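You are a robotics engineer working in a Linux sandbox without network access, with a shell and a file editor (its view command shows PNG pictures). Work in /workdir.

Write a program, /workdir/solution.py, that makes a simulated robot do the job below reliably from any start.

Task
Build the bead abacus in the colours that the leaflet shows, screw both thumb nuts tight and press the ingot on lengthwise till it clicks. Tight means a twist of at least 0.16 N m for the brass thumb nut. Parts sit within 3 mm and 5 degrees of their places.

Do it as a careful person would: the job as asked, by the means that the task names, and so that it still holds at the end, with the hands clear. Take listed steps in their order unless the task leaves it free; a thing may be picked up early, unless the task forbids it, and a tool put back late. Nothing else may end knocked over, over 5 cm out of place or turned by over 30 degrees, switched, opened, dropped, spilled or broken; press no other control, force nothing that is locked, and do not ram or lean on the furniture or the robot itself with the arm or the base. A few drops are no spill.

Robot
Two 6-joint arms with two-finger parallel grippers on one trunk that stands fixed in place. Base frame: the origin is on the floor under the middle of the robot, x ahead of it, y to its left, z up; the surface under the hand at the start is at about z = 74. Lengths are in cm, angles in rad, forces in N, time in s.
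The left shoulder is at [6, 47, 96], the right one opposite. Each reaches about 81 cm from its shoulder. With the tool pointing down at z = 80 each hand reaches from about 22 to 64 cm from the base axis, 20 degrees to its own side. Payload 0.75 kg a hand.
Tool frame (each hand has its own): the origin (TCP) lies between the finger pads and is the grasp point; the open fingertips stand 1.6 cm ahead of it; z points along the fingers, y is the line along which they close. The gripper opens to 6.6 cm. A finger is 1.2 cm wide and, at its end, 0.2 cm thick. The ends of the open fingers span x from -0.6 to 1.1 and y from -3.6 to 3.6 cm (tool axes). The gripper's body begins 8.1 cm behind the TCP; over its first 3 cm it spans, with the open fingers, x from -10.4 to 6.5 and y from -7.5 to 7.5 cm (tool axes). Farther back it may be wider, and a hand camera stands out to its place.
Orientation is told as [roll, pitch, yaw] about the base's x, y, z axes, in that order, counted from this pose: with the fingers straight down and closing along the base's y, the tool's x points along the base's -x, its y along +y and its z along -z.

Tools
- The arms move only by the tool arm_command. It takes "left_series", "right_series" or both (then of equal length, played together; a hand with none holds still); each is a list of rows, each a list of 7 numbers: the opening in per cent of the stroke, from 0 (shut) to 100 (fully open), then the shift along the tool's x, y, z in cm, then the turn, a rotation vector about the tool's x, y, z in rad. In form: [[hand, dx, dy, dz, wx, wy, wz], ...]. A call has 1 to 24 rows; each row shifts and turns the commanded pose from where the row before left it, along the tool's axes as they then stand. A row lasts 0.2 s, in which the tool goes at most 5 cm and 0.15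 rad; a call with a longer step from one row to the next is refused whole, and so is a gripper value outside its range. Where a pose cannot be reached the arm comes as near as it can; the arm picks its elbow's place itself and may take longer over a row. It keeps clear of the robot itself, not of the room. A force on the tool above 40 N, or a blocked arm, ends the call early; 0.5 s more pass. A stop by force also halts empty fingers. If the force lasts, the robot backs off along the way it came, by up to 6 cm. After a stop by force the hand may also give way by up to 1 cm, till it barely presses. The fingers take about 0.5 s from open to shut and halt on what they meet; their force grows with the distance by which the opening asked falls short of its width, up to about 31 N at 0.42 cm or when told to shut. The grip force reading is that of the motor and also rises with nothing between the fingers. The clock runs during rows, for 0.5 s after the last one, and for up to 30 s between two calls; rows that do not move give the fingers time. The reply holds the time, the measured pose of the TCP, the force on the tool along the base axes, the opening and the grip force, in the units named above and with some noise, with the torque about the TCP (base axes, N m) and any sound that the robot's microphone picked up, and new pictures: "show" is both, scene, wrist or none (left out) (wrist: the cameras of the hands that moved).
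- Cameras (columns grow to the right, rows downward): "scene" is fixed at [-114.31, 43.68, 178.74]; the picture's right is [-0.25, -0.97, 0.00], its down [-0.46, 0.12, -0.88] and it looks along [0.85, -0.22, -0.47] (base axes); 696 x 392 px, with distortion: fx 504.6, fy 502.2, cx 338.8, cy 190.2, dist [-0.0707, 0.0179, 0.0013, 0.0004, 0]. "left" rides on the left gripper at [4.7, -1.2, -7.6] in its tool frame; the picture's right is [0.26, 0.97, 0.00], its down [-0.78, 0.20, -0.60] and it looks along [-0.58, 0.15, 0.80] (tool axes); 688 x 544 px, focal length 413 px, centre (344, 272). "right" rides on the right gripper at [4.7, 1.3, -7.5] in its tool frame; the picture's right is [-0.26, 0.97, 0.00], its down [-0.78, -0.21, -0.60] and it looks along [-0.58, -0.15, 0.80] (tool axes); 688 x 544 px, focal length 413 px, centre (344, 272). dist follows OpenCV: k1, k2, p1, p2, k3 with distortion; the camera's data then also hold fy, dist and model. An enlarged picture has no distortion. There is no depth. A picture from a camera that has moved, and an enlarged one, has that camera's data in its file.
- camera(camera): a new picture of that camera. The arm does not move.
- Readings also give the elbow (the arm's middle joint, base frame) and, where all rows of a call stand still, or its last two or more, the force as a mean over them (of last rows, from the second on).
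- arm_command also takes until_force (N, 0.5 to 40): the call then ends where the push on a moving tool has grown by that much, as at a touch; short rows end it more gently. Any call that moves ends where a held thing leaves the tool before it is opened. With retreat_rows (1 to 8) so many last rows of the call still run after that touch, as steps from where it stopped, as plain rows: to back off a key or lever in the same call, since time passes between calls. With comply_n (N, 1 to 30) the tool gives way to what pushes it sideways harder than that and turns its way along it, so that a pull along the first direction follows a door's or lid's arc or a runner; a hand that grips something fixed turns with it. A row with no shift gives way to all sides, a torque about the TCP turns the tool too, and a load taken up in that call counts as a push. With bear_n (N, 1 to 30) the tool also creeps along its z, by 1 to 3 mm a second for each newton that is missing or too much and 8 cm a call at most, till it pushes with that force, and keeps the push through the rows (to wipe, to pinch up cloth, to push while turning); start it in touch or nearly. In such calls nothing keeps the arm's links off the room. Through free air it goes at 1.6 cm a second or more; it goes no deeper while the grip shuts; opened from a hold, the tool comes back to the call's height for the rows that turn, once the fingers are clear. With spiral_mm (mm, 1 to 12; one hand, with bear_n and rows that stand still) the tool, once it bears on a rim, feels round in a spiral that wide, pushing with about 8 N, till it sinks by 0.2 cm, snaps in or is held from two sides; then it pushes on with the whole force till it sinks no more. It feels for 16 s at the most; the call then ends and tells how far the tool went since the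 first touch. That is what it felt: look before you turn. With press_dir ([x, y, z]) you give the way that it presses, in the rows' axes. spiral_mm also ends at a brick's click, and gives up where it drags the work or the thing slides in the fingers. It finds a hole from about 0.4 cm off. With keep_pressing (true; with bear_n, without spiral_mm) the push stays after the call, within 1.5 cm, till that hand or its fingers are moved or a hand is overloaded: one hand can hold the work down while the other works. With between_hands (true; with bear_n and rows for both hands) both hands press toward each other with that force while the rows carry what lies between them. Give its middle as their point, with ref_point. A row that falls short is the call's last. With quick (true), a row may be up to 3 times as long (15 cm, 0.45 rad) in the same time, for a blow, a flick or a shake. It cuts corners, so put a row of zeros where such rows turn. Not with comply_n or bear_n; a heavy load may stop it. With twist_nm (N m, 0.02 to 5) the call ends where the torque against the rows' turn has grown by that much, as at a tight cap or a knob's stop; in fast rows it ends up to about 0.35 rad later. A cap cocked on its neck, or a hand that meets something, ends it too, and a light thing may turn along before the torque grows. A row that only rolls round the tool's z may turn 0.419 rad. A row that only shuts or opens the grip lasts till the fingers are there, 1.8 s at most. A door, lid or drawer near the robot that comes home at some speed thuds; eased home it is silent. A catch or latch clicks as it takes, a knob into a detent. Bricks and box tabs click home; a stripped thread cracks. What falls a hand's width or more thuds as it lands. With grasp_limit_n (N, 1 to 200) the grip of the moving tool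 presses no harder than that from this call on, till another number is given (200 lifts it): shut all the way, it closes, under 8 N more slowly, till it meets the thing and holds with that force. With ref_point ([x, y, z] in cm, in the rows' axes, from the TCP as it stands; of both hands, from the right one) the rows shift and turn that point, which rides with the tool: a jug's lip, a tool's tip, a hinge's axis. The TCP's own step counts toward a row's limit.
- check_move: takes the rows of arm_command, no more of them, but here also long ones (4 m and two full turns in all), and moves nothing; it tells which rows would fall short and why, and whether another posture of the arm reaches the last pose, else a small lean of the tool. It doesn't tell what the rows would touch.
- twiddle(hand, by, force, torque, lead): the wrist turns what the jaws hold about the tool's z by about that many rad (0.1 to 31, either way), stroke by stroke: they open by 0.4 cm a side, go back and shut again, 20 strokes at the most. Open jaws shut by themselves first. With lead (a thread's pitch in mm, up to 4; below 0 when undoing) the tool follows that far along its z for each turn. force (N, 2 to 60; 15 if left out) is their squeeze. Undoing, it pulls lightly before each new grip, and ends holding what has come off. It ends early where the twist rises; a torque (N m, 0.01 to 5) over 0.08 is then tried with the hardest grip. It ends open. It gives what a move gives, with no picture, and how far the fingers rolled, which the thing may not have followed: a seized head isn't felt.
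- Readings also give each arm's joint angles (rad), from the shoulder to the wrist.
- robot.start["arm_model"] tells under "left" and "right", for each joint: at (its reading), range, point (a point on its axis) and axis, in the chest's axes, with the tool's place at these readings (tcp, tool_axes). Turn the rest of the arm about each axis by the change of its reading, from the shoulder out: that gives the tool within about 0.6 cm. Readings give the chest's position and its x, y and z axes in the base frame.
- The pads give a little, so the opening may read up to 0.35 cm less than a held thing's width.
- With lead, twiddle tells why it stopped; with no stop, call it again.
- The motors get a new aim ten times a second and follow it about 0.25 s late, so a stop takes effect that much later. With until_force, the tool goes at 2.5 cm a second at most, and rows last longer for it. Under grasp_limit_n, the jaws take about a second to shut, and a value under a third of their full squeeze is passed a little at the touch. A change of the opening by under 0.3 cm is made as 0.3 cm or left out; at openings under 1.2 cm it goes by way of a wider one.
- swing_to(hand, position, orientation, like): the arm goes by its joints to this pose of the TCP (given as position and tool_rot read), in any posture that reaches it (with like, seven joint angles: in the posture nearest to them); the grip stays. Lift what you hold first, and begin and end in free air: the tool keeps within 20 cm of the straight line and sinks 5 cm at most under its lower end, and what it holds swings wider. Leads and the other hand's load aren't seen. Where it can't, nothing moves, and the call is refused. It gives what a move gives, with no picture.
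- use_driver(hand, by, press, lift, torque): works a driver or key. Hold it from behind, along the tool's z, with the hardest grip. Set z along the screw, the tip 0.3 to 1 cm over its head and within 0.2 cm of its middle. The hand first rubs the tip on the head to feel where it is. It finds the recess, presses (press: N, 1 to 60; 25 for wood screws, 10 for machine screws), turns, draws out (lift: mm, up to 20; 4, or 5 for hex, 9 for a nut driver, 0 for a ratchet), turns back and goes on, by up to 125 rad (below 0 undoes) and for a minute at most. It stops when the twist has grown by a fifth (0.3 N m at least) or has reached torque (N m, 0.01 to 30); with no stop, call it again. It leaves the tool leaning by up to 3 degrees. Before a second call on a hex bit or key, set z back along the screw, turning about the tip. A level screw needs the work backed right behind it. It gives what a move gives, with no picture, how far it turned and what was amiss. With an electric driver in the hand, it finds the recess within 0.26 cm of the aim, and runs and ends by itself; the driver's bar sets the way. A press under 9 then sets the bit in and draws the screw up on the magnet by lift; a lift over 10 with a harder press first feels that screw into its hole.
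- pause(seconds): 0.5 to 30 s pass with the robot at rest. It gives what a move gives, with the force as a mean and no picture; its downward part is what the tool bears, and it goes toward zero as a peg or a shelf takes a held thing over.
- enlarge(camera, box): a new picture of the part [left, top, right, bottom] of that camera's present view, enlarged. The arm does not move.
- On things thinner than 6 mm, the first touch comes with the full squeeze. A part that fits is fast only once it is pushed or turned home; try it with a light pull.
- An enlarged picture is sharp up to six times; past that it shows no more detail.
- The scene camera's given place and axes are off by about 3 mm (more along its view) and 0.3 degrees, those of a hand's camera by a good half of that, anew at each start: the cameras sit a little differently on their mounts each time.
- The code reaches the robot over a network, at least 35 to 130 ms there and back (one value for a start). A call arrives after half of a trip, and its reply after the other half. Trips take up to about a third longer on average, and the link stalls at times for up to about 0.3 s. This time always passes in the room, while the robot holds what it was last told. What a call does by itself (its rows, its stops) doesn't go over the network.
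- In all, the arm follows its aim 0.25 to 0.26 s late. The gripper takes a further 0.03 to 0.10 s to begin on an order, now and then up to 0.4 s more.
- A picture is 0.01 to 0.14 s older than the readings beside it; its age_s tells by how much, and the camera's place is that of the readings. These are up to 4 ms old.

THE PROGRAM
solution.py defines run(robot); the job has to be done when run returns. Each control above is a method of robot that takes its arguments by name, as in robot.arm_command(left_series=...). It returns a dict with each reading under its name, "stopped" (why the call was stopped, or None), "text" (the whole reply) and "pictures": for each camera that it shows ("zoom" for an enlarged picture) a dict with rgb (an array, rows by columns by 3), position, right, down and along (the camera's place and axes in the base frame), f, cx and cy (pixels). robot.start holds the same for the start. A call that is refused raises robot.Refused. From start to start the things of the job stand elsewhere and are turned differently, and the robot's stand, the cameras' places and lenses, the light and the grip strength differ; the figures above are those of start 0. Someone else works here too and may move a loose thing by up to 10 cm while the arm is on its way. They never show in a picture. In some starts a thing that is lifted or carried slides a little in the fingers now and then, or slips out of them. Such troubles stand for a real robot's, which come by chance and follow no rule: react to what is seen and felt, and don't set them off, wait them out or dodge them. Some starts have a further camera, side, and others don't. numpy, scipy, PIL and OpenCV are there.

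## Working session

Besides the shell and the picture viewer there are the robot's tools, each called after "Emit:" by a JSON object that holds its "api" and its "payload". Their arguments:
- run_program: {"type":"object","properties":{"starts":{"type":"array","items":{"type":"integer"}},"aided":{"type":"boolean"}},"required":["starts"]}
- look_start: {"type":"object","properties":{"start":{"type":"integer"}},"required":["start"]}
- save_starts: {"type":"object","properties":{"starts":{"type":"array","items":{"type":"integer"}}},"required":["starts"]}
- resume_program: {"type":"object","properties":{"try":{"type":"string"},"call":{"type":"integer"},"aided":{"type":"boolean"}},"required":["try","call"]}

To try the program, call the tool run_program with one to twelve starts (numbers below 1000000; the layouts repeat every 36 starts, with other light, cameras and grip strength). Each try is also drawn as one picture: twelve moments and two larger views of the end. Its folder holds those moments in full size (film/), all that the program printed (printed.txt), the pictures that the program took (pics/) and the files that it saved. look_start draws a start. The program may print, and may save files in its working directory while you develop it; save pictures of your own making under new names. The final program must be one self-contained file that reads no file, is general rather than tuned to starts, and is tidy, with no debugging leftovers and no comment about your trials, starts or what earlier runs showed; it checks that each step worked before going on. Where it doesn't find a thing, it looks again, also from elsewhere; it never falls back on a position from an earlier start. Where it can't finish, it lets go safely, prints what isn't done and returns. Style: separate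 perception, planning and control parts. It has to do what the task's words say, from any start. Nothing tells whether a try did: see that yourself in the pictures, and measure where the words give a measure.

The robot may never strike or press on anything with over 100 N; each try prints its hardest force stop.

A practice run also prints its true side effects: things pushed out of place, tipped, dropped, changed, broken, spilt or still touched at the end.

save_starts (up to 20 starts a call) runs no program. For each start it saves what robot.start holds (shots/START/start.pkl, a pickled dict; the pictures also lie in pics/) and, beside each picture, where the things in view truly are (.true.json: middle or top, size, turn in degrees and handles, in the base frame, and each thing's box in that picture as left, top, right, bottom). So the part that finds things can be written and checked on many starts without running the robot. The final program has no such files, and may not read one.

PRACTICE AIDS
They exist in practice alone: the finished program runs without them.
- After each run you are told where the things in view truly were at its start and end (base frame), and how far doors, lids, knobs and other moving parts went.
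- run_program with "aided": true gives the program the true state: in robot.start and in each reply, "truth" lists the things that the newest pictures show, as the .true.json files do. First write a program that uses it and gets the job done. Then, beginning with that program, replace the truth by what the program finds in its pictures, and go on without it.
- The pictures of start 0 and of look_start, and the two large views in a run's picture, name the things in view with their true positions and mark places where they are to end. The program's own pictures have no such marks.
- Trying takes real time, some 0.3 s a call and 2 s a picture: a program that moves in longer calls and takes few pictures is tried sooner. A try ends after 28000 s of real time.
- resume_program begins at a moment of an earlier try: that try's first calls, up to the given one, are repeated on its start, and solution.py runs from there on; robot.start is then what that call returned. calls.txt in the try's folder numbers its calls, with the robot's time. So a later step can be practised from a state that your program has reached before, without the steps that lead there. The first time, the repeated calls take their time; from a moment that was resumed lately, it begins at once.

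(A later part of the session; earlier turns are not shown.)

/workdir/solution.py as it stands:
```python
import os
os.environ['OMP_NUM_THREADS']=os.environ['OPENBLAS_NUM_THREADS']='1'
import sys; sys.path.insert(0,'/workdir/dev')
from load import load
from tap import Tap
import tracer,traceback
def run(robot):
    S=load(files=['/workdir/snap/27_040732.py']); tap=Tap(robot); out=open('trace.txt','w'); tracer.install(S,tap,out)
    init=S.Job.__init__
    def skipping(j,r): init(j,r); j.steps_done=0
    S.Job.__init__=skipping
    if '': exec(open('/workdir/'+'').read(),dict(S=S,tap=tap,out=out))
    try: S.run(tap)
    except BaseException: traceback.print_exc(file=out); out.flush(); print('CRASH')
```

```bash
cd /workdir && python3 dev/build.py && python3 dev/lint.py; wc -l solution.py; diff solution.py snap/final_v3b.py && echo same; ls
```

```text
final 2269 lines
unused def run
undefined set()
long lines []
2269 solution.py
same
dev
pics
runs
shots
snap
solution.py
src
start0
tmp
v2 final built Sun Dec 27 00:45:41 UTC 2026: dev-stub run 029 6/6 ok
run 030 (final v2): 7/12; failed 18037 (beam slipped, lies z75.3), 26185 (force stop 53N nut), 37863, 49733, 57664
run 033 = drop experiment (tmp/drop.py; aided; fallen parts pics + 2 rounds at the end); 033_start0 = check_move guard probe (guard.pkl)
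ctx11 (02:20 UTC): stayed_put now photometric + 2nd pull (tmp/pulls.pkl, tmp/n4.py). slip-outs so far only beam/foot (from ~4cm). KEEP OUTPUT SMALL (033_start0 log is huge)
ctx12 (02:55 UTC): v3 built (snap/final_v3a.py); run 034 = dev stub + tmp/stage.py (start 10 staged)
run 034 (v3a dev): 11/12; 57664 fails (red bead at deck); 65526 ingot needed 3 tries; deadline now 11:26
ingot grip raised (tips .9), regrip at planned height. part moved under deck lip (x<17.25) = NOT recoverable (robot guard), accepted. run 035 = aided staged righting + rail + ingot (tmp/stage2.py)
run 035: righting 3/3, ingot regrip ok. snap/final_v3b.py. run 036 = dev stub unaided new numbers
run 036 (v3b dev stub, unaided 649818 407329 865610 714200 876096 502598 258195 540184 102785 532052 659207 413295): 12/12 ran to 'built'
```

```bash
cd /workdir && python3 -c "
import random
random.seed(3701)
print([36*random.randrange(3000,27000)+l for l in (19,20,21,22,23,24,29,30,31,33,34,35)])
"
```

```text
[224551, 672896, 582249, 183190, 489731, 785076, 782669, 150942, 178411, 440745, 953854, 922823]
```

Emit:
{"api": "run_program", "payload": {"starts": [224551,672896,582249,183190,489731,785076,782669,150942,178411,440745,953854,922823]}}

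```text
start 224551: the program ran to its end; ended at 1312 s after 820 calls; force stops 0; side effects: none; picture: runs/037_start224551/film.png
truly, at the start (base frame, cm): abacus foot middle [43.0, -5.0, 82.7], turned -83.0 degrees; abacus bead middle [26.3, 6.1, 74.8], turned -111.0 degrees; abacus bead middle [45.7, 9.7, 74.8], turned 135.0 degrees; abacus bead middle [56.4, 10.3, 74.8], turned -12.0 degrees; abacus bead middle [47.8, -23.7, 74.8], turned -73.0 degrees; abacus bead middle [21.5, 15.9, 74.8], turned -124.0 degrees; abacus bead middle [27.8, -2.2, 74.8], turned 89.0 degrees; abacus bead middle [35.0, 20.3, 74.8], turned -59.0 degrees; abacus bead middle [34.4, 5.3, 74.8], turned 30.0 degrees; abacus bead middle [52.1, -3.7, 74.8], turned -102.0 degrees; abacus bead middle [40.0, -42.4, 74.8], turned 65.0 degrees; abacus bead middle [58.2, 0.3, 74.8], turned 108.0 degrees; abacus bead middle [37.6, -24.7, 74.8], turned 179.0 degrees; abacus bead middle [34.0, 11.1, 74.8], turned 115.0 degrees; abacus bead middle [25.9, -42.1, 74.8], turned -51.0 degrees; abacus bead middle [46.7, 27.1, 74.8], turned 172.0 degrees
truly, at the end (base frame, cm): abacus foot middle [29.0, -0.4, 82.7], turned -103.0 degrees; abacus bead middle [30.0, 3.8, 77.2], turned -138.0 degrees; abacus bead middle [29.0, -0.4, 77.2], turned 108.0 degrees; abacus bead middle [27.9, -4.7, 77.2], turned -27.0 degrees; abacus bead middle [30.0, 3.9, 78.8], turned -42.0 degrees; abacus bead middle [29.0, -0.4, 78.8], turned -13.0 degrees; abacus bead middle [29.0, -0.4, 80.4], turned 87.0 degrees; abacus bead middle [27.9, -4.7, 80.4], turned -144.0 degrees; abacus bead middle [27.9, -4.7, 78.8], turned -47.0 degrees; abacus bead middle [30.0, 3.8, 80.4], turned -83.0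 degrees; abacus bead middle [30.0, 3.8, 82.0], turned 171.0 degrees; abacus bead middle [29.0, -0.4, 82.0], turned 174.0 degrees; abacus bead middle [27.9, -4.7, 82.0], turned -144.0 degrees; abacus bead middle [27.9, -4.7, 86.6], turned 120.0 degrees; abacus bead middle [28.9, -0.4, 86.6], turned -4.0 degrees; abacus bead middle [30.0, 3.8, 86.6], turned 119.0 degrees
A nut is tight at 0.210 N m after 6.17 turns.
A nut is tight at 0.210 N m after 6.19 turns.
The ingot has clicked.
The abacus is built.

start 672896: the program ran to its end; ended at 1295 s after 808 calls; force stops 0; side effects: none; picture: runs/037_start672896/film.png
truly, at the start (base frame, cm): abacus foot middle [44.7, -8.4, 82.7], turned -94.0 degrees; abacus bead middle [45.6, 19.5, 74.8], turned -90.0 degrees; abacus bead middle [31.5, 3.4, 74.8], turned 83.0 degrees; abacus bead middle [32.4, 17.3, 74.8], turned -68.0 degrees; abacus bead middle [52.8, -12.8, 74.8], turned 111.0 degrees; abacus bead middle [61.5, 15.8, 74.8], turned -77.0 degrees; abacus bead middle [26.1, -20.6, 74.8], turned 37.0 degrees; abacus bead middle [61.9, -19.1, 74.8], turned -9.0 degrees; abacus bead middle [28.7, -4.7, 74.8], turned -97.0 degrees; abacus bead middle [42.5, 9.9, 74.8], turned -23.0 degrees; abacus bead middle [53.9, -26.8, 74.8], turned 72.0 degrees; abacus bead middle [34.4, -18.6, 74.8], turned 23.0 degrees; abacus bead middle [56.2, -18.7, 74.8], turned -2.0 degrees; abacus bead middle [56.8, 0.7, 74.8], turned -64.0 degrees; abacus bead middle [39.6, -32.7, 74.8], turned -93.0 degrees; abacus bead middle [61.9, 7.1, 74.8], turned 50.0 degrees
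truly, at the end (base frame, cm): abacus foot middle [28.8, -0.7, 82.7], turned -82.0 degrees; abacus bead middle [28.1, 3.6, 77.2], turned -133.0 degrees; abacus bead middle [28.8, -0.7, 82.0], turned 79.0 degrees; abacus bead middle [28.8, -0.7, 78.8], turned -43.0 degrees; abacus bead middle [29.4, -5.1, 78.8], turned 135.0 degrees; abacus bead middle [29.4, -5.1, 77.2], turned -114.0 degrees; abacus bead middle [28.8, -0.7, 80.4], turned 64.0 degrees; abacus bead middle [28.2, 3.6, 80.4], turned 25.0 degrees; abacus bead middle [28.1, 3.6, 78.8], turned -43.0 degrees; abacus bead middle [28.8, -0.7, 77.2], turned -43.0 degrees; abacus bead middle [29.4, -5.1, 82.0], turned 94.0 degrees; abacus bead middle [29.4, -5.1, 80.4], turned -16.0 degrees; abacus bead middle [28.2, 3.6, 82.0], turned 40.0 degrees; abacus bead middle [28.7, -0.7, 86.6], turned -70.0 degrees; abacus bead middle [28.1, 3.6, 86.6], turned -114.0 degrees; abacus bead middle [29.4, -5.1, 86.6], turned 15.0 degrees
Setback: the white part isn't where it was
A nut is tight at 0.210 N m after 6.12 turns.
A nut is tight at 0.210 N m after 6.10 turns.
The ingot has clicked.
The abacus is built.

start 582249: the program ran to its end; ended at 1268 s after 779 calls; force stops 0; side effects: none; picture: runs/037_start582249/film.png
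truly, at the start (base frame, cm): abacus foot middle [41.0, -3.0, 82.7], turned -90.0 degrees; abacus bead middle [38.0, 24.9, 74.8], turned -53.0 degrees; abacus bead middle [20.3, 22.1, 74.8], turned -146.0 degrees; abacus bead middle [42.2, 11.2, 74.8], turned -10.0 degrees; abacus bead middle [44.4, -27.3, 74.8], turned 138.0 degrees; abacus bead middle [27.5, -7.9, 74.8], turned -53.0 degrees; abacus bead middle [40.9, -33.9, 74.8], turned 63.0 degrees; abacus bead middle [25.5, 7.6, 74.8], turned -89.0 degrees; abacus bead middle [52.9, 3.4, 74.8], turned 123.0 degrees; abacus bead middle [49.4, 14.2, 74.8], turned -60.0 degrees; abacus bead middle [38.7, -21.3, 74.8], turned 21.0 degrees; abacus bead middle [52.8, -16.0, 74.8], turned 62.0 degrees; abacus bead middle [50.9, -5.3, 74.8], turned 98.0 degrees; abacus bead middle [31.5, -14.3, 74.8], turned 58.0 degrees; abacus bead middle [32.9, -27.5, 74.8], turned 49.0 degrees; abacus bead middle [26.9, 0.0, 74.8], turned 81.0 degrees
truly, at the end (base frame, cm): abacus foot middle [29.9, 0.0, 82.7], turned -82.0 degrees; abacus bead middle [30.5, -4.4, 77.2], turned -151.0 degrees; abacus bead middle [29.9, 0.0, 82.0], turned -43.0 degrees; abacus bead middle [29.3, 4.4, 77.2], turned -29.0 degrees; abacus bead middle [29.3, 4.4, 78.8], turned -133.0 degrees; abacus bead middle [30.5, -4.4, 82.0], turned 4.0 degrees; abacus bead middle [29.8, 0.0, 80.4], turned 137.0 degrees; abacus bead middle [30.5, -4.4, 80.4], turned -86.0 degrees; abacus bead middle [30.5, -4.4, 78.8], turned 94.0 degrees; abacus bead middle [29.9, 0.0, 77.2], turned -44.0 degrees; abacus bead middle [29.3, 4.4, 82.0], turned 2.0 degrees; abacus bead middle [29.3, 4.4, 80.4], turned 69.0 degrees; abacus bead middle [29.8, 0.0, 78.8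], turned 122.0 degrees; abacus bead middle [29.3, 4.3, 86.6], turned -25.0 degrees; abacus bead middle [30.5, -4.4, 86.6], turned 76.0 degrees; abacus bead middle [29.9, 0.0, 86.6], turned 92.0 degrees
A nut is tight at 0.195 N m after 6.38 turns.
A nut is tight at 0.195 N m after 6.36 turns.
The ingot has clicked.
The abacus is built.

start 183190: the program ran to its end; ended at 1426 s after 851 calls; force stops 0; side effects: none; picture: runs/037_start183190/film.png
truly, at the start (base frame, cm): abacus foot middle [41.0, 1.9, 82.7], turned -90.0 degrees; abacus bead middle [45.0, 42.8, 74.8], turned -149.0 degrees; abacus bead middle [49.7, 11.5, 74.8], turned -21.0 degrees; abacus bead middle [24.2, 26.5, 74.8], turned -85.0 degrees; abacus bead middle [42.8, -30.3, 74.8], turned 10.0 degrees; abacus bead middle [21.6, 17.1, 74.8], turned -16.0 degrees; abacus bead middle [48.5, -19.1, 74.8], turned -3.0 degrees; abacus bead middle [30.9, 5.2, 74.8], turned -123.0 degrees; abacus bead middle [51.2, 36.1, 74.8], turned -44.0 degrees; abacus bead middle [29.8, -5.0, 74.8], turned 2.0 degrees; abacus bead middle [30.2, -13.2, 74.8], turned 86.0 degrees; abacus bead middle [25.7, -19.0, 74.8], turned -70.0 degrees; abacus bead middle [40.4, -19.6, 74.8], turned 27.0 degrees; abacus bead middle [49.4, 5.9, 74.8], turned -44.0 degrees; abacus bead middle [50.2, -11.1, 74.8], turned 10.0 degrees; abacus bead middle [31.1, 35.7, 74.8], turned 121.0 degrees
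truly, at the end (base frame, cm): abacus foot middle [28.5, -0.1, 82.7], turned -107.0 degrees; abacus bead middle [27.3, -4.3, 77.2], turned -135.0 degrees; abacus bead middle [28.5, -0.1, 77.2], turned -53.0 degrees; abacus bead middle [29.8, 4.1, 82.0], turned 3.0 degrees; abacus bead middle [28.5, -0.1, 80.4], turned -6.0 degrees; abacus bead middle [29.8, 4.1, 77.2], turned 88.0 degrees; abacus bead middle [29.8, 4.0, 78.8], turned 22.0 degrees; abacus bead middle [28.5, -0.1, 82.0], turned 115.0 degrees; abacus bead middle [27.3, -4.3, 78.8], turned -96.0 degrees; abacus bead middle [27.3, -4.4, 80.4], turned 7.0 degrees; abacus bead middle [27.3, -4.4, 82.0], turned 97.0 degrees; abacus bead middle [29.8, 4.1, 80.4], turned -132.0 degrees; abacus bead middle [28.5, -0.1, 78.8], turned 73.0 degrees; abacus bead middle [27.2, -4.3, 86.6], turned -74.0 degrees; abacus bead middle [28.5, -0.1, 86.6], turned 25.0 degrees; abacus bead middle [29.8, 4.1, 86.6], turned 99.0 degrees
Setback: the fingers didn't close on the red
A nut is tight at 0.210 N m after 6.15 turns.
Setback: a part slipped out of the right hand
A nut is tight at 0.210 N m after 6.14 turns.
The ingot has clicked.
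The abacus is built.

start 489731: the program ran to its end; ended at 1195 s after 761 calls; force stops 0; side effects: none; picture: runs/037_start489731/film.png
truly, at the start (base frame, cm): abacus foot middle [46.0, -3.0, 82.7], turned -90.0 degrees; abacus bead middle [54.5, 0.3, 74.8], turned -81.0 degrees; abacus bead middle [31.9, 3.7, 74.8], turned 62.0 degrees; abacus bead middle [26.5, 24.5, 74.8], turned 168.0 degrees; abacus bead middle [54.2, -14.1, 74.8], turned -56.0 degrees; abacus bead middle [27.5, 33.7, 74.8], turned 149.0 degrees; abacus bead middle [38.5, -27.3, 74.8], turned -162.0 degrees; abacus bead middle [35.7, 10.7, 74.8], turned -165.0 degrees; abacus bead middle [57.1, 20.1, 74.8], turned 84.0 degrees; abacus bead middle [34.2, 30.4, 74.8], turned -42.0 degrees; abacus bead middle [31.2, -19.3, 74.8], turned 120.0 degrees; abacus bead middle [38.0, -5.6, 74.8], turned -122.0 degrees; abacus bead middle [39.7, -19.8, 74.8], turned 164.0 degrees; abacus bead middle [30.2, 14.8, 74.8], turned -94.0 degrees; abacus bead middle [25.9, -6.8, 74.8], turned -95.0 degrees; abacus bead middle [30.7, -12.1, 74.8], turned 91.0 degrees
truly, at the end (base frame, cm): abacus foot middle [26.7, -0.1, 82.7], turned -91.0 degrees; abacus bead middle [26.7, -0.1, 78.8], turned -85.0 degrees; abacus bead middle [26.7, -4.4, 80.4], turned 36.0 degrees; abacus bead middle [26.9, 4.3, 82.0], turned 138.0 degrees; abacus bead middle [26.6, -4.5, 78.8], turned -27.0 degrees; abacus bead middle [26.6, -4.5, 82.0], turned -124.0 degrees; abacus bead middle [26.8, 4.3, 78.8], turned -60.0 degrees; abacus bead middle [26.9, 4.3, 80.4], turned 165.0 degrees; abacus bead middle [26.8, -0.1, 80.4], turned 101.0 degrees; abacus bead middle [26.8, -0.1,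 82.0], turned -82.0 degrees; abacus bead middle [26.9, 4.3, 77.2], turned -167.0 degrees; abacus bead middle [26.8, -0.1, 77.2], turned -99.0 degrees; abacus bead middle [26.6, -4.4, 77.2], turned -148.0 degrees; abacus bead middle [26.9, 4.3, 86.6], turned -84.0 degrees; abacus bead middle [26.6, -4.5, 86.6], turned -171.0 degrees; abacus bead middle [26.7, -0.1, 86.6], turned 40.0 degrees
A nut is tight at 0.210 N m after 6.23 turns.
A nut is tight at 0.210 N m after 6.06 turns.
The ingot has clicked.
The abacus is built.

start 785076: the program ran to its end; ended at 1762 s after 1055 calls; force stops 0; side effects: none; picture: runs/037_start785076/film.png
truly, at the start (base frame, cm): abacus foot middle [41.0, 2.0, 82.7], turned -90.0 degrees; abacus bead middle [38.2, 43.5, 74.8], turned 167.0 degrees; abacus bead middle [49.2, 9.5, 74.8], turned 174.0 degrees; abacus bead middle [45.8, -24.3, 74.8], turned 156.0 degrees; abacus bead middle [49.8, -3.3, 74.8], turned 49.0 degrees; abacus bead middle [56.2, -12.0, 74.8], turned 11.0 degrees; abacus bead middle [30.3, 25.9, 74.8], turned 117.0 degrees; abacus bead middle [38.2, 26.4, 74.8], turned -148.0 degrees; abacus bead middle [32.3, 36.4, 74.8], turned 173.0 degrees; abacus bead middle [29.4, 7.1, 74.8], turned 106.0 degrees; abacus bead middle [50.2, 2.5, 74.8], turned -30.0 degrees; abacus bead middle [23.1, -17.2, 74.8], turned 63.0 degrees; abacus bead middle [57.0, 12.5, 74.8], turned 69.0 degrees; abacus bead middle [34.7, -14.7, 74.8], turned -113.0 degrees; abacus bead middle [24.3, 23.5, 74.8], turned 110.0 degrees; abacus beam middle [54.6, 30.3, 74.6], turned 60.0 degrees
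truly, at the end (base frame, cm): abacus foot middle [29.3, 1.2, 82.7], turned -102.0 degrees; abacus bead middle [30.2, 5.6, 82.0], turned 109.0 degrees; abacus bead middle [29.3, 1.2, 77.2], turned 168.0 degrees; abacus bead middle [29.2, 1.3, 78.8], turned 163.0 degrees; abacus bead middle [28.3, -3.0, 78.8], turned 174.0 degrees; abacus bead middle [30.2, 5.5, 77.2], turned 68.0 degrees; abacus bead middle [30.2, 5.5, 78.8], turned 41.0 degrees; abacus bead middle [30.2, 5.5, 80.4], turned 108.0 degrees; abacus bead middle [29.3, 1.2, 80.4], turned 147.0 degrees; abacus bead middle [29.3, 1.3, 82.0], turned 148.0 degrees; abacus bead middle [28.3, -3.0, 82.0], turned 90.0 degrees; abacus bead middle [28.3, -3.0, 80.4], turned -60.0 degrees; abacus bead middle [28.3, -3.0, 77.2], turned -40.0 degrees; abacus bead middle [28.4, -3.0, 86.6], turned 83.0 degrees; abacus bead middle [29.3, 1.2, 86.6], turned -21.0 degrees; abacus bead middle [30.2, 5.5, 86.6], turned 27.0 degrees
Setback: the green part isn't where it was
Setback: the white part isn't where it was
Setback: the white part isn't where it was
Setback: the green part isn't where it was
A nut is tight at 0.210 N m after 6.09 turns.
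A nut is tight at 0.210 N m after 6.26 turns.
Setback: a part is missing or out of reach
Setback: a part is missing or out of reach
Setback: a part is missing or out of reach
Setback: a part is missing or out of reach
The ingot has clicked.
The abacus is built.

start 782669: the program ran to its end; ended at 1416 s after 856 calls; force stops 0; side effects: none; picture: runs/037_start782669/film.png
truly, at the start (base frame, cm): abacus foot middle [39.3, -12.4, 82.7], turned 101.0 degrees; abacus bead middle [33.4, 24.0, 74.8], turned 18.0 degrees; abacus bead middle [39.9, 4.9, 74.8], turned 45.0 degrees; abacus bead middle [22.5, 1.0, 74.8], turned 71.0 degrees; abacus bead middle [36.1, -37.9, 74.8], turned 57.0 degrees; abacus bead middle [27.0, -6.0, 74.8], turned -13.0 degrees; abacus bead middle [41.6, -42.2, 74.8], turned 176.0 degrees; abacus bead middle [50.4, 13.1, 74.8], turned -53.0 degrees; abacus bead middle [27.7, 17.0, 74.8], turned 122.0 degrees; abacus bead middle [21.3, 24.0, 74.8], turned -174.0 degrees; abacus bead middle [23.8, -33.6, 74.8], turned -12.0 degrees; abacus bead middle [30.4, -0.6, 74.8], turned 11.0 degrees; abacus bead middle [23.5, -17.0, 74.8], turned 53.0 degrees; abacus bead middle [39.7, 33.1, 74.8], turned 172.0 degrees; abacus bead middle [46.7, -34.8, 74.8], turned 80.0 degrees; abacus bead middle [27.5, 8.2, 74.8], turned -35.0 degrees
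truly, at the end (base frame, cm): abacus foot middle [28.7, 0.3, 82.7], turned 105.0 degrees; abacus bead middle [29.8, -3.9, 77.2], turned -79.0 degrees; abacus bead middle [28.7, 0.3, 77.2], turned 29.0 degrees; abacus bead middle [27.6, 4.6, 77.2], turned -176.0 degrees; abacus bead middle [28.7, 0.3, 80.4], turned 112.0 degrees; abacus bead middle [28.7, 0.3, 78.8], turned 33.0 degrees; abacus bead middle [29.8, -3.9, 78.8], turned -152.0 degrees; abacus bead middle [27.6, 4.6, 80.4], turned -59.0 degrees; abacus bead middle [27.5, 4.6, 78.8], turned -167.0 degrees; abacus bead middle [28.7, 0.3, 82.0], turned 167.0 degrees; abacus bead middle [27.6, 4.6, 82.0], turned -92.0 degrees; abacus bead middle [29.8, -3.9, 80.4], turned 6.0 degrees; abacus bead middle [29.8, -3.9, 82.0], turned -52.0 degrees; abacus bead middle [28.6, 0.3, 86.6], turned 143.0 degrees; abacus bead middle [29.7, -3.9, 86.6], turned 171.0 degrees; abacus bead middle [27.5, 4.5, 86.6], turned 21.0 degrees
Setback: the fingers didn't close on the green
Setback: a part slipped out of the right hand
A nut is tight at 0.210 N m after 6.23 turns.
A nut is tight at 0.210 N m after 6.24 turns.
The ingot has clicked.
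The abacus is built.

start 150942: the program ran to its end; ended at 1196 s after 738 calls; force stops 0; side effects: none; picture: runs/037_start150942/film.png
truly, at the start (base frame, cm): abacus foot middle [39.1, 16.2, 82.7], turned -88.0 degrees; abacus bead middle [22.9, 2.1, 74.8], turned 134.0 degrees; abacus bead middle [43.1, 33.3, 74.8], turned 163.0 degrees; abacus bead middle [29.3, 35.9, 74.8], turned 15.0 degrees; abacus bead middle [38.0, -17.8, 74.8], turned 102.0 degrees; abacus bead middle [50.7, 9.3, 74.8], turned 97.0 degrees; abacus bead middle [44.8, 1.5, 74.8], turned 169.0 degrees; abacus bead middle [50.3, 18.5, 74.8], turned 60.0 degrees; abacus bead middle [34.4, 53.6, 74.8], turned -45.0 degrees; abacus bead middle [37.3, 1.4, 74.8], turned 6.0 degrees; abacus bead middle [26.2, -18.5, 74.8], turned -3.0 degrees; abacus bead middle [30.8, -6.2, 74.8], turned 142.0 degrees; abacus bead middle [56.7, 8.8, 74.8], turned -108.0 degrees; abacus bead middle [38.1, -5.5, 74.8], turned -113.0 degrees; abacus bead middle [55.5, 26.0, 74.8], turned 177.0 degrees; abacus beam middle [54.8, 47.3, 74.6], turned 138.0 degrees
truly, at the end (base frame, cm): abacus foot middle [26.7, 0.9, 82.7], turned -93.0 degrees; abacus bead middle [26.4, -3.5, 82.0], turned 37.0 degrees; abacus bead middle [26.4, -3.5, 80.4], turned 160.0 degrees; abacus bead middle [26.7, 0.8, 78.8], turned -21.0 degrees; abacus bead middle [26.7, 0.8, 80.4], turned 161.0 degrees; abacus bead middle [26.9, 5.3, 77.2], turned 79.0 degrees; abacus bead middle [26.9, 5.3, 78.8], turned 152.0 degrees; abacus bead middle [26.7, 0.9, 77.2], turned 25.0 degrees; abacus bead middle [26.4, -3.5, 78.8], turned 130.0 degrees; abacus bead middle [26.9, 5.3, 80.4], turned 33.0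 degrees; abacus bead middle [26.9, 5.3, 82.0], turned -70.0 degrees; abacus bead middle [26.7, 0.9, 82.0], turned 60.0 degrees; abacus bead middle [26.5, -3.5, 77.2], turned 124.0 degrees; abacus bead middle [26.7, 0.9, 86.6], turned -125.0 degrees; abacus bead middle [26.5, -3.5, 86.6], turned -82.0 degrees; abacus bead middle [26.9, 5.3, 86.6], turned 139.0 degrees
A nut is tight at 0.210 N m after 6.18 turns.
A nut is tight at 0.210 N m after 6.28 turns.
The ingot has clicked.
The abacus is built.

start 178411: the program ran to its end; ended at 1401 s after 833 calls; force stops 0; side effects: none; picture: runs/037_start178411/film.png
truly, at the start (base frame, cm): abacus foot middle [48.3, -13.4, 82.7], turned -86.0 degrees; abacus bead middle [46.9, 15.4, 74.8], turned -144.0 degrees; abacus bead middle [39.3, -4.8, 74.8], turned 106.0 degrees; abacus bead middle [59.7, 3.5, 74.8], turned -1.0 degrees; abacus bead middle [46.8, -35.8, 74.8], turned -76.0 degrees; abacus bead middle [39.9, -26.7, 74.8], turned 31.0 degrees; abacus bead middle [46.8, 4.1, 74.8], turned 35.0 degrees; abacus bead middle [33.1, -2.6, 74.8], turned -114.0 degrees; abacus bead middle [33.3, 30.1, 74.8], turned 105.0 degrees; abacus bead middle [46.6, -41.9, 74.8], turned -52.0 degrees; abacus bead middle [66.9, -39.9, 74.8], turned -46.0 degrees; abacus bead middle [34.3, 4.3, 74.8], turned 44.0 degrees; abacus bead middle [34.1, 20.3, 74.8], turned 20.0 degrees; abacus beam middle [63.6, 17.1, 74.6], turned -96.0 degrees; abacus top rail middle [58.8, -27.0, 74.7], turned -89.0 degrees; brass thumb nut middle [59.1, -3.4, 75.1], turned 26.0 degrees
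truly, at the end (base frame, cm): abacus foot middle [32.5, 0.7, 82.7], turned -93.0 degrees; abacus bead middle [32.7, 5.1, 77.2], turned -172.0 degrees; abacus bead middle [32.7, 5.2, 80.4], turned 10.0 degrees; abacus bead middle [32.7, 5.1, 82.0], turned 86.0 degrees; abacus bead middle [32.3, -3.6, 78.8], turned -76.0 degrees; abacus bead middle [32.5, 0.8, 80.4], turned -12.0 degrees; abacus bead middle [32.5, 0.7, 77.2], turned 16.0 degrees; abacus bead middle [32.7, 5.2, 78.8], turned -57.0 degrees; abacus bead middle [32.5, 0.8, 82.0], turned 5.0 degrees; abacus bead middle [32.5, 0.8, 78.8], turned 33.0 degrees; abacus bead middle [32.3, -3.6, 80.4], turned 13.0 degrees; abacus bead middle [32.3, -3.7, 82.0], turned 117.0 degrees; abacus bead middle [32.5, 0.7, 86.6], turned 116.0 degrees; abacus bead middle [32.3, -3.7, 86.6], turned 77.0 degrees; abacus bead middle [32.7, 5.1, 86.6], turned 4.0 degrees; abacus beam middle [32.5, 0.8, 85.2], turned -93.0 degrees
A nut is tight at 0.210 N m after 6.20 turns.
A nut is tight at 0.210 N m after 6.18 turns.
The ingot has clicked.
The abacus is built.

start 440745: the program ran to its end; ended at 1376 s after 806 calls; force stops 0; side effects: none; picture: runs/037_start440745/film.png
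truly, at the start (base frame, cm): abacus foot middle [48.0, -6.3, 82.7], turned -90.0 degrees; abacus bead middle [32.7, 1.6, 74.8], turned -133.0 degrees; abacus bead middle [60.9, 6.4, 74.8], turned 161.0 degrees; abacus bead middle [40.3, 10.0, 74.8], turned 174.0 degrees; abacus bead middle [59.2, -15.9, 74.8], turned -35.0 degrees; abacus bead middle [26.4, 12.3, 74.8], turned -141.0 degrees; abacus bead middle [47.6, -23.0, 74.8], turned 129.0 degrees; abacus bead middle [40.4, -15.2, 74.8], turned -134.0 degrees; abacus bead middle [30.3, 24.5, 74.8], turned 38.0 degrees; abacus bead middle [32.2, 17.7, 74.8], turned -140.0 degrees; abacus bead middle [32.2, -18.2, 74.8], turned -45.0 degrees; abacus bead middle [60.6, -1.8, 74.8], turned -66.0 degrees; abacus bead middle [25.6, -13.0, 74.8], turned 132.0 degrees; abacus bead middle [38.5, -0.8, 74.8], turned -77.0 degrees; abacus bead middle [66.3, -17.2, 74.8], turned -134.0 degrees; abacus bead middle [61.0, 18.2, 74.8], turned 15.0 degrees
truly, at the end (base frame, cm): abacus foot middle [27.1, 0.5, 82.7], turned -92.0 degrees; abacus bead middle [27.1, 0.4, 78.8], turned -121.0 degrees; abacus bead middle [27.3, 4.8, 80.4], turned 122.0 degrees; abacus bead middle [27.3, 4.8, 77.2], turned 156.0 degrees; abacus bead middle [26.9, -4.0, 78.8], turned -9.0 degrees; abacus bead middle [26.9, -4.0, 77.2], turned 145.0 degrees; abacus bead middle [27.1, 0.4, 80.4], turned 150.0 degrees; abacus bead middle [26.9, -4.0, 80.4], turned -121.0 degrees; abacus bead middle [27.3, 4.8, 78.8], turned 32.0 degrees; abacus bead middle [27.1, 0.4, 77.2], turned -129.0 degrees; abacus bead middle [27.3, 4.8, 82.0], turned 32.0 degrees; abacus bead middle [27.1, 0.4, 82.0], turned 29.0 degrees; abacus bead middle [26.9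, -3.9, 82.0], turned 129.0 degrees; abacus bead middle [27.1, 0.4, 86.6], turned -42.0 degrees; abacus bead middle [26.9, -3.9, 86.6], turned -105.0 degrees; abacus bead middle [27.3, 4.9, 86.6], turned -21.0 degrees
Setback: the red part isn't where it was
A nut is tight at 0.210 N m after 6.12 turns.
A nut is tight at 0.210 N m after 6.30 turns.
The ingot has clicked.
The abacus is built.

start 953854: the program ran to its end; ended at 1285 s after 811 calls; force stops 0; side effects: none; picture: runs/037_start953854/film.png
truly, at the start (base frame, cm): abacus foot middle [46.0, -8.0, 82.7], turned -90.0 degrees; abacus bead middle [40.7, 28.1, 74.8], turned -168.0 degrees; abacus bead middle [33.5, 0.7, 74.8], turned 142.0 degrees; abacus bead middle [33.8, 18.4, 74.8], turned -71.0 degrees; abacus bead middle [54.3, -9.4, 74.8], turned 94.0 degrees; abacus bead middle [26.8, 10.9, 74.8], turned -54.0 degrees; abacus bead middle [62.5, -17.8, 74.8], turned 82.0 degrees; abacus bead middle [32.8, -11.5, 74.8], turned -94.0 degrees; abacus bead middle [41.2, 22.9, 74.8], turned -9.0 degrees; abacus bead middle [26.1, -10.1, 74.8], turned 119.0 degrees; abacus bead middle [37.8, -50.5, 74.8], turned 142.0 degrees; abacus bead middle [38.6, -20.4, 74.8], turned 162.0 degrees; abacus bead middle [33.9, 6.5, 74.8], turned -78.0 degrees; abacus bead middle [64.0, 10.1, 74.8], turned 27.0 degrees; abacus bead middle [29.3, -19.4, 74.8], turned 130.0 degrees; abacus bead middle [46.2, 21.5, 74.8], turned -174.0 degrees
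truly, at the end (base frame, cm): abacus foot middle [29.4, -0.9, 82.7], turned -76.0 degrees; abacus bead middle [29.4, -1.0, 78.8], turned -169.0 degrees; abacus bead middle [29.4, -1.0, 77.2], turned 155.0 degrees; abacus bead middle [30.5, -5.2, 77.2], turned -26.0 degrees; abacus bead middle [30.4, -5.2, 78.8], turned 126.0 degrees; abacus bead middle [28.4, 3.3, 82.0], turned -5.0 degrees; abacus bead middle [29.4, -0.9, 80.4], turned 113.0 degrees; abacus bead middle [30.4, -5.2, 80.4], turned -61.0 degrees; abacus bead middle [28.4, 3.3, 78.8], turned -19.0 degrees; abacus bead middle [29.4, -1.0, 82.0], turned -171.0 degrees; abacus bead middle [30.5, -5.2, 82.0], turned -160.0 degrees; abacus bead middle [28.4, 3.3, 80.4], turned -134.0 degrees; abacus bead middle [28.4, 3.3, 77.2], turned -98.0 degrees; abacus bead middle [30.4, -5.2, 86.6], turned -8.0 degrees; abacus bead middle [29.4, -1.0, 86.6], turned 112.0 degrees; abacus bead middle [28.4, 3.3, 86.6], turned 150.0 degrees
A nut is tight at 0.210 N m after 6.16 turns.
A nut is tight at 0.210 N m after 6.19 turns.
The ingot has clicked.
The abacus is built.

start 922823: the program ran to its end; ended at 1297 s after 793 calls; force stops 0; side effects: none; picture: runs/037_start922823/film.png
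truly, at the start (base frame, cm): abacus foot middle [36.6, -14.6, 82.7], turned 177.0 degrees; abacus bead middle [50.7, 4.4, 74.8], turned 119.0 degrees; abacus bead middle [26.1, -3.2, 74.8], turned -3.0 degrees; abacus bead middle [32.4, 25.7, 74.8], turned 84.0 degrees; abacus bead middle [39.4, -30.6, 74.8], turned -163.0 degrees; abacus bead middle [52.7, -7.5, 74.8], turned 123.0 degrees; abacus bead middle [30.4, -41.3, 74.8], turned -131.0 degrees; abacus bead middle [22.0, 12.4, 74.8], turned -31.0 degrees; abacus bead middle [34.0, 30.8, 74.8], turned -178.0 degrees; abacus bead middle [26.4, -30.3, 74.8], turned -146.0 degrees; abacus bead middle [36.2, -45.7, 74.8], turned -19.0 degrees; abacus bead middle [47.2, -2.0, 74.8], turned -21.0 degrees; abacus bead middle [30.2, 16.2, 74.8], turned -107.0 degrees; abacus bead middle [29.5, -23.1, 74.8], turned -82.0 degrees; abacus bead middle [38.4, 18.2, 74.8], turned -120.0 degrees; abacus beam middle [37.3, 8.1, 74.6], turned -161.0 degrees
truly, at the end (base frame, cm): abacus foot middle [28.7, 0.5, 82.7], turned -102.0 degrees; abacus bead middle [27.8, -3.8, 77.2], turned 82.0 degrees; abacus bead middle [28.7, 0.5, 77.2], turned 43.0 degrees; abacus bead middle [28.7, 0.5, 78.8], turned 141.0 degrees; abacus bead middle [27.8, -3.7, 78.8], turned -140.0 degrees; abacus bead middle [29.7, 4.8, 82.0], turned 140.0 degrees; abacus bead middle [28.7, 0.5, 80.4], turned -82.0 degrees; abacus bead middle [28.7, 0.5, 82.0], turned 94.0 degrees; abacus bead middle [29.6, 4.8, 78.8], turned 154.0 degrees; abacus bead middle [27.8, -3.8, 80.4], turned -134.0 degrees; abacus bead middle [27.8, -3.8, 82.0], turned 40.0 degrees; abacus bead middle [29.7, 4.8, 80.4], turned 23.0 degrees; abacus bead middle [29.7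, 4.9, 77.2], turned -48.0 degrees; abacus bead middle [29.6, 4.8, 86.6], turned -38.0 degrees; abacus bead middle [28.7, 0.5, 86.6], turned -61.0 degrees; abacus bead middle [27.8, -3.8, 86.6], turned 167.0 degrees
A nut is tight at 0.210 N m after 6.24 turns.
A nut is tight at 0.210 N m after 6.18 turns.
The ingot has clicked.
The abacus is built.
```

```bash
cd /workdir; cat tmp/endview.py; python3 tmp/endview.py 037 224551 672896 582249 183190 489731 785076 782669 150942 178411 440745 953854 922823; ls runs/037_start785076 runs/037_start785076/film
```

```text
import sys,glob,os,json
import numpy as np
from PIL import Image, ImageDraw
run=sys.argv[1]; starts=sys.argv[2:]
W,H=688,544
out=Image.new('RGB',(W*3,H*((len(starts)+2)//3)))
for i,s in enumerate(starts):
    d=f'runs/{run}_start{s}'
    pics=sorted(glob.glob(d+'/pics/*.png'),key=lambda p:int(os.path.basename(p).split('_')[0]))
    im=Image.open(pics[-1]).convert('RGB')
    ImageDraw.Draw(im).text((5,5),f'{s} {os.path.basename(pics[-1])}',fill=(255,255,0))
    out.paste(im,((i%3)*W,(i//3)*H))
out.save(f'tmp/end_{run}.png')
runs/037_start785076:
calls.txt
film
film.png
pics
printed.txt
solution.py

runs/037_start785076/film:
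00_0s.png
01_48s.png
02_108s.png
03_159s.png
04_269s.png
05_415s.png
06_643s.png
07_835s.png
08_1031s.png
09_1207s.png
10_1486s.png
11_1762s.png
```

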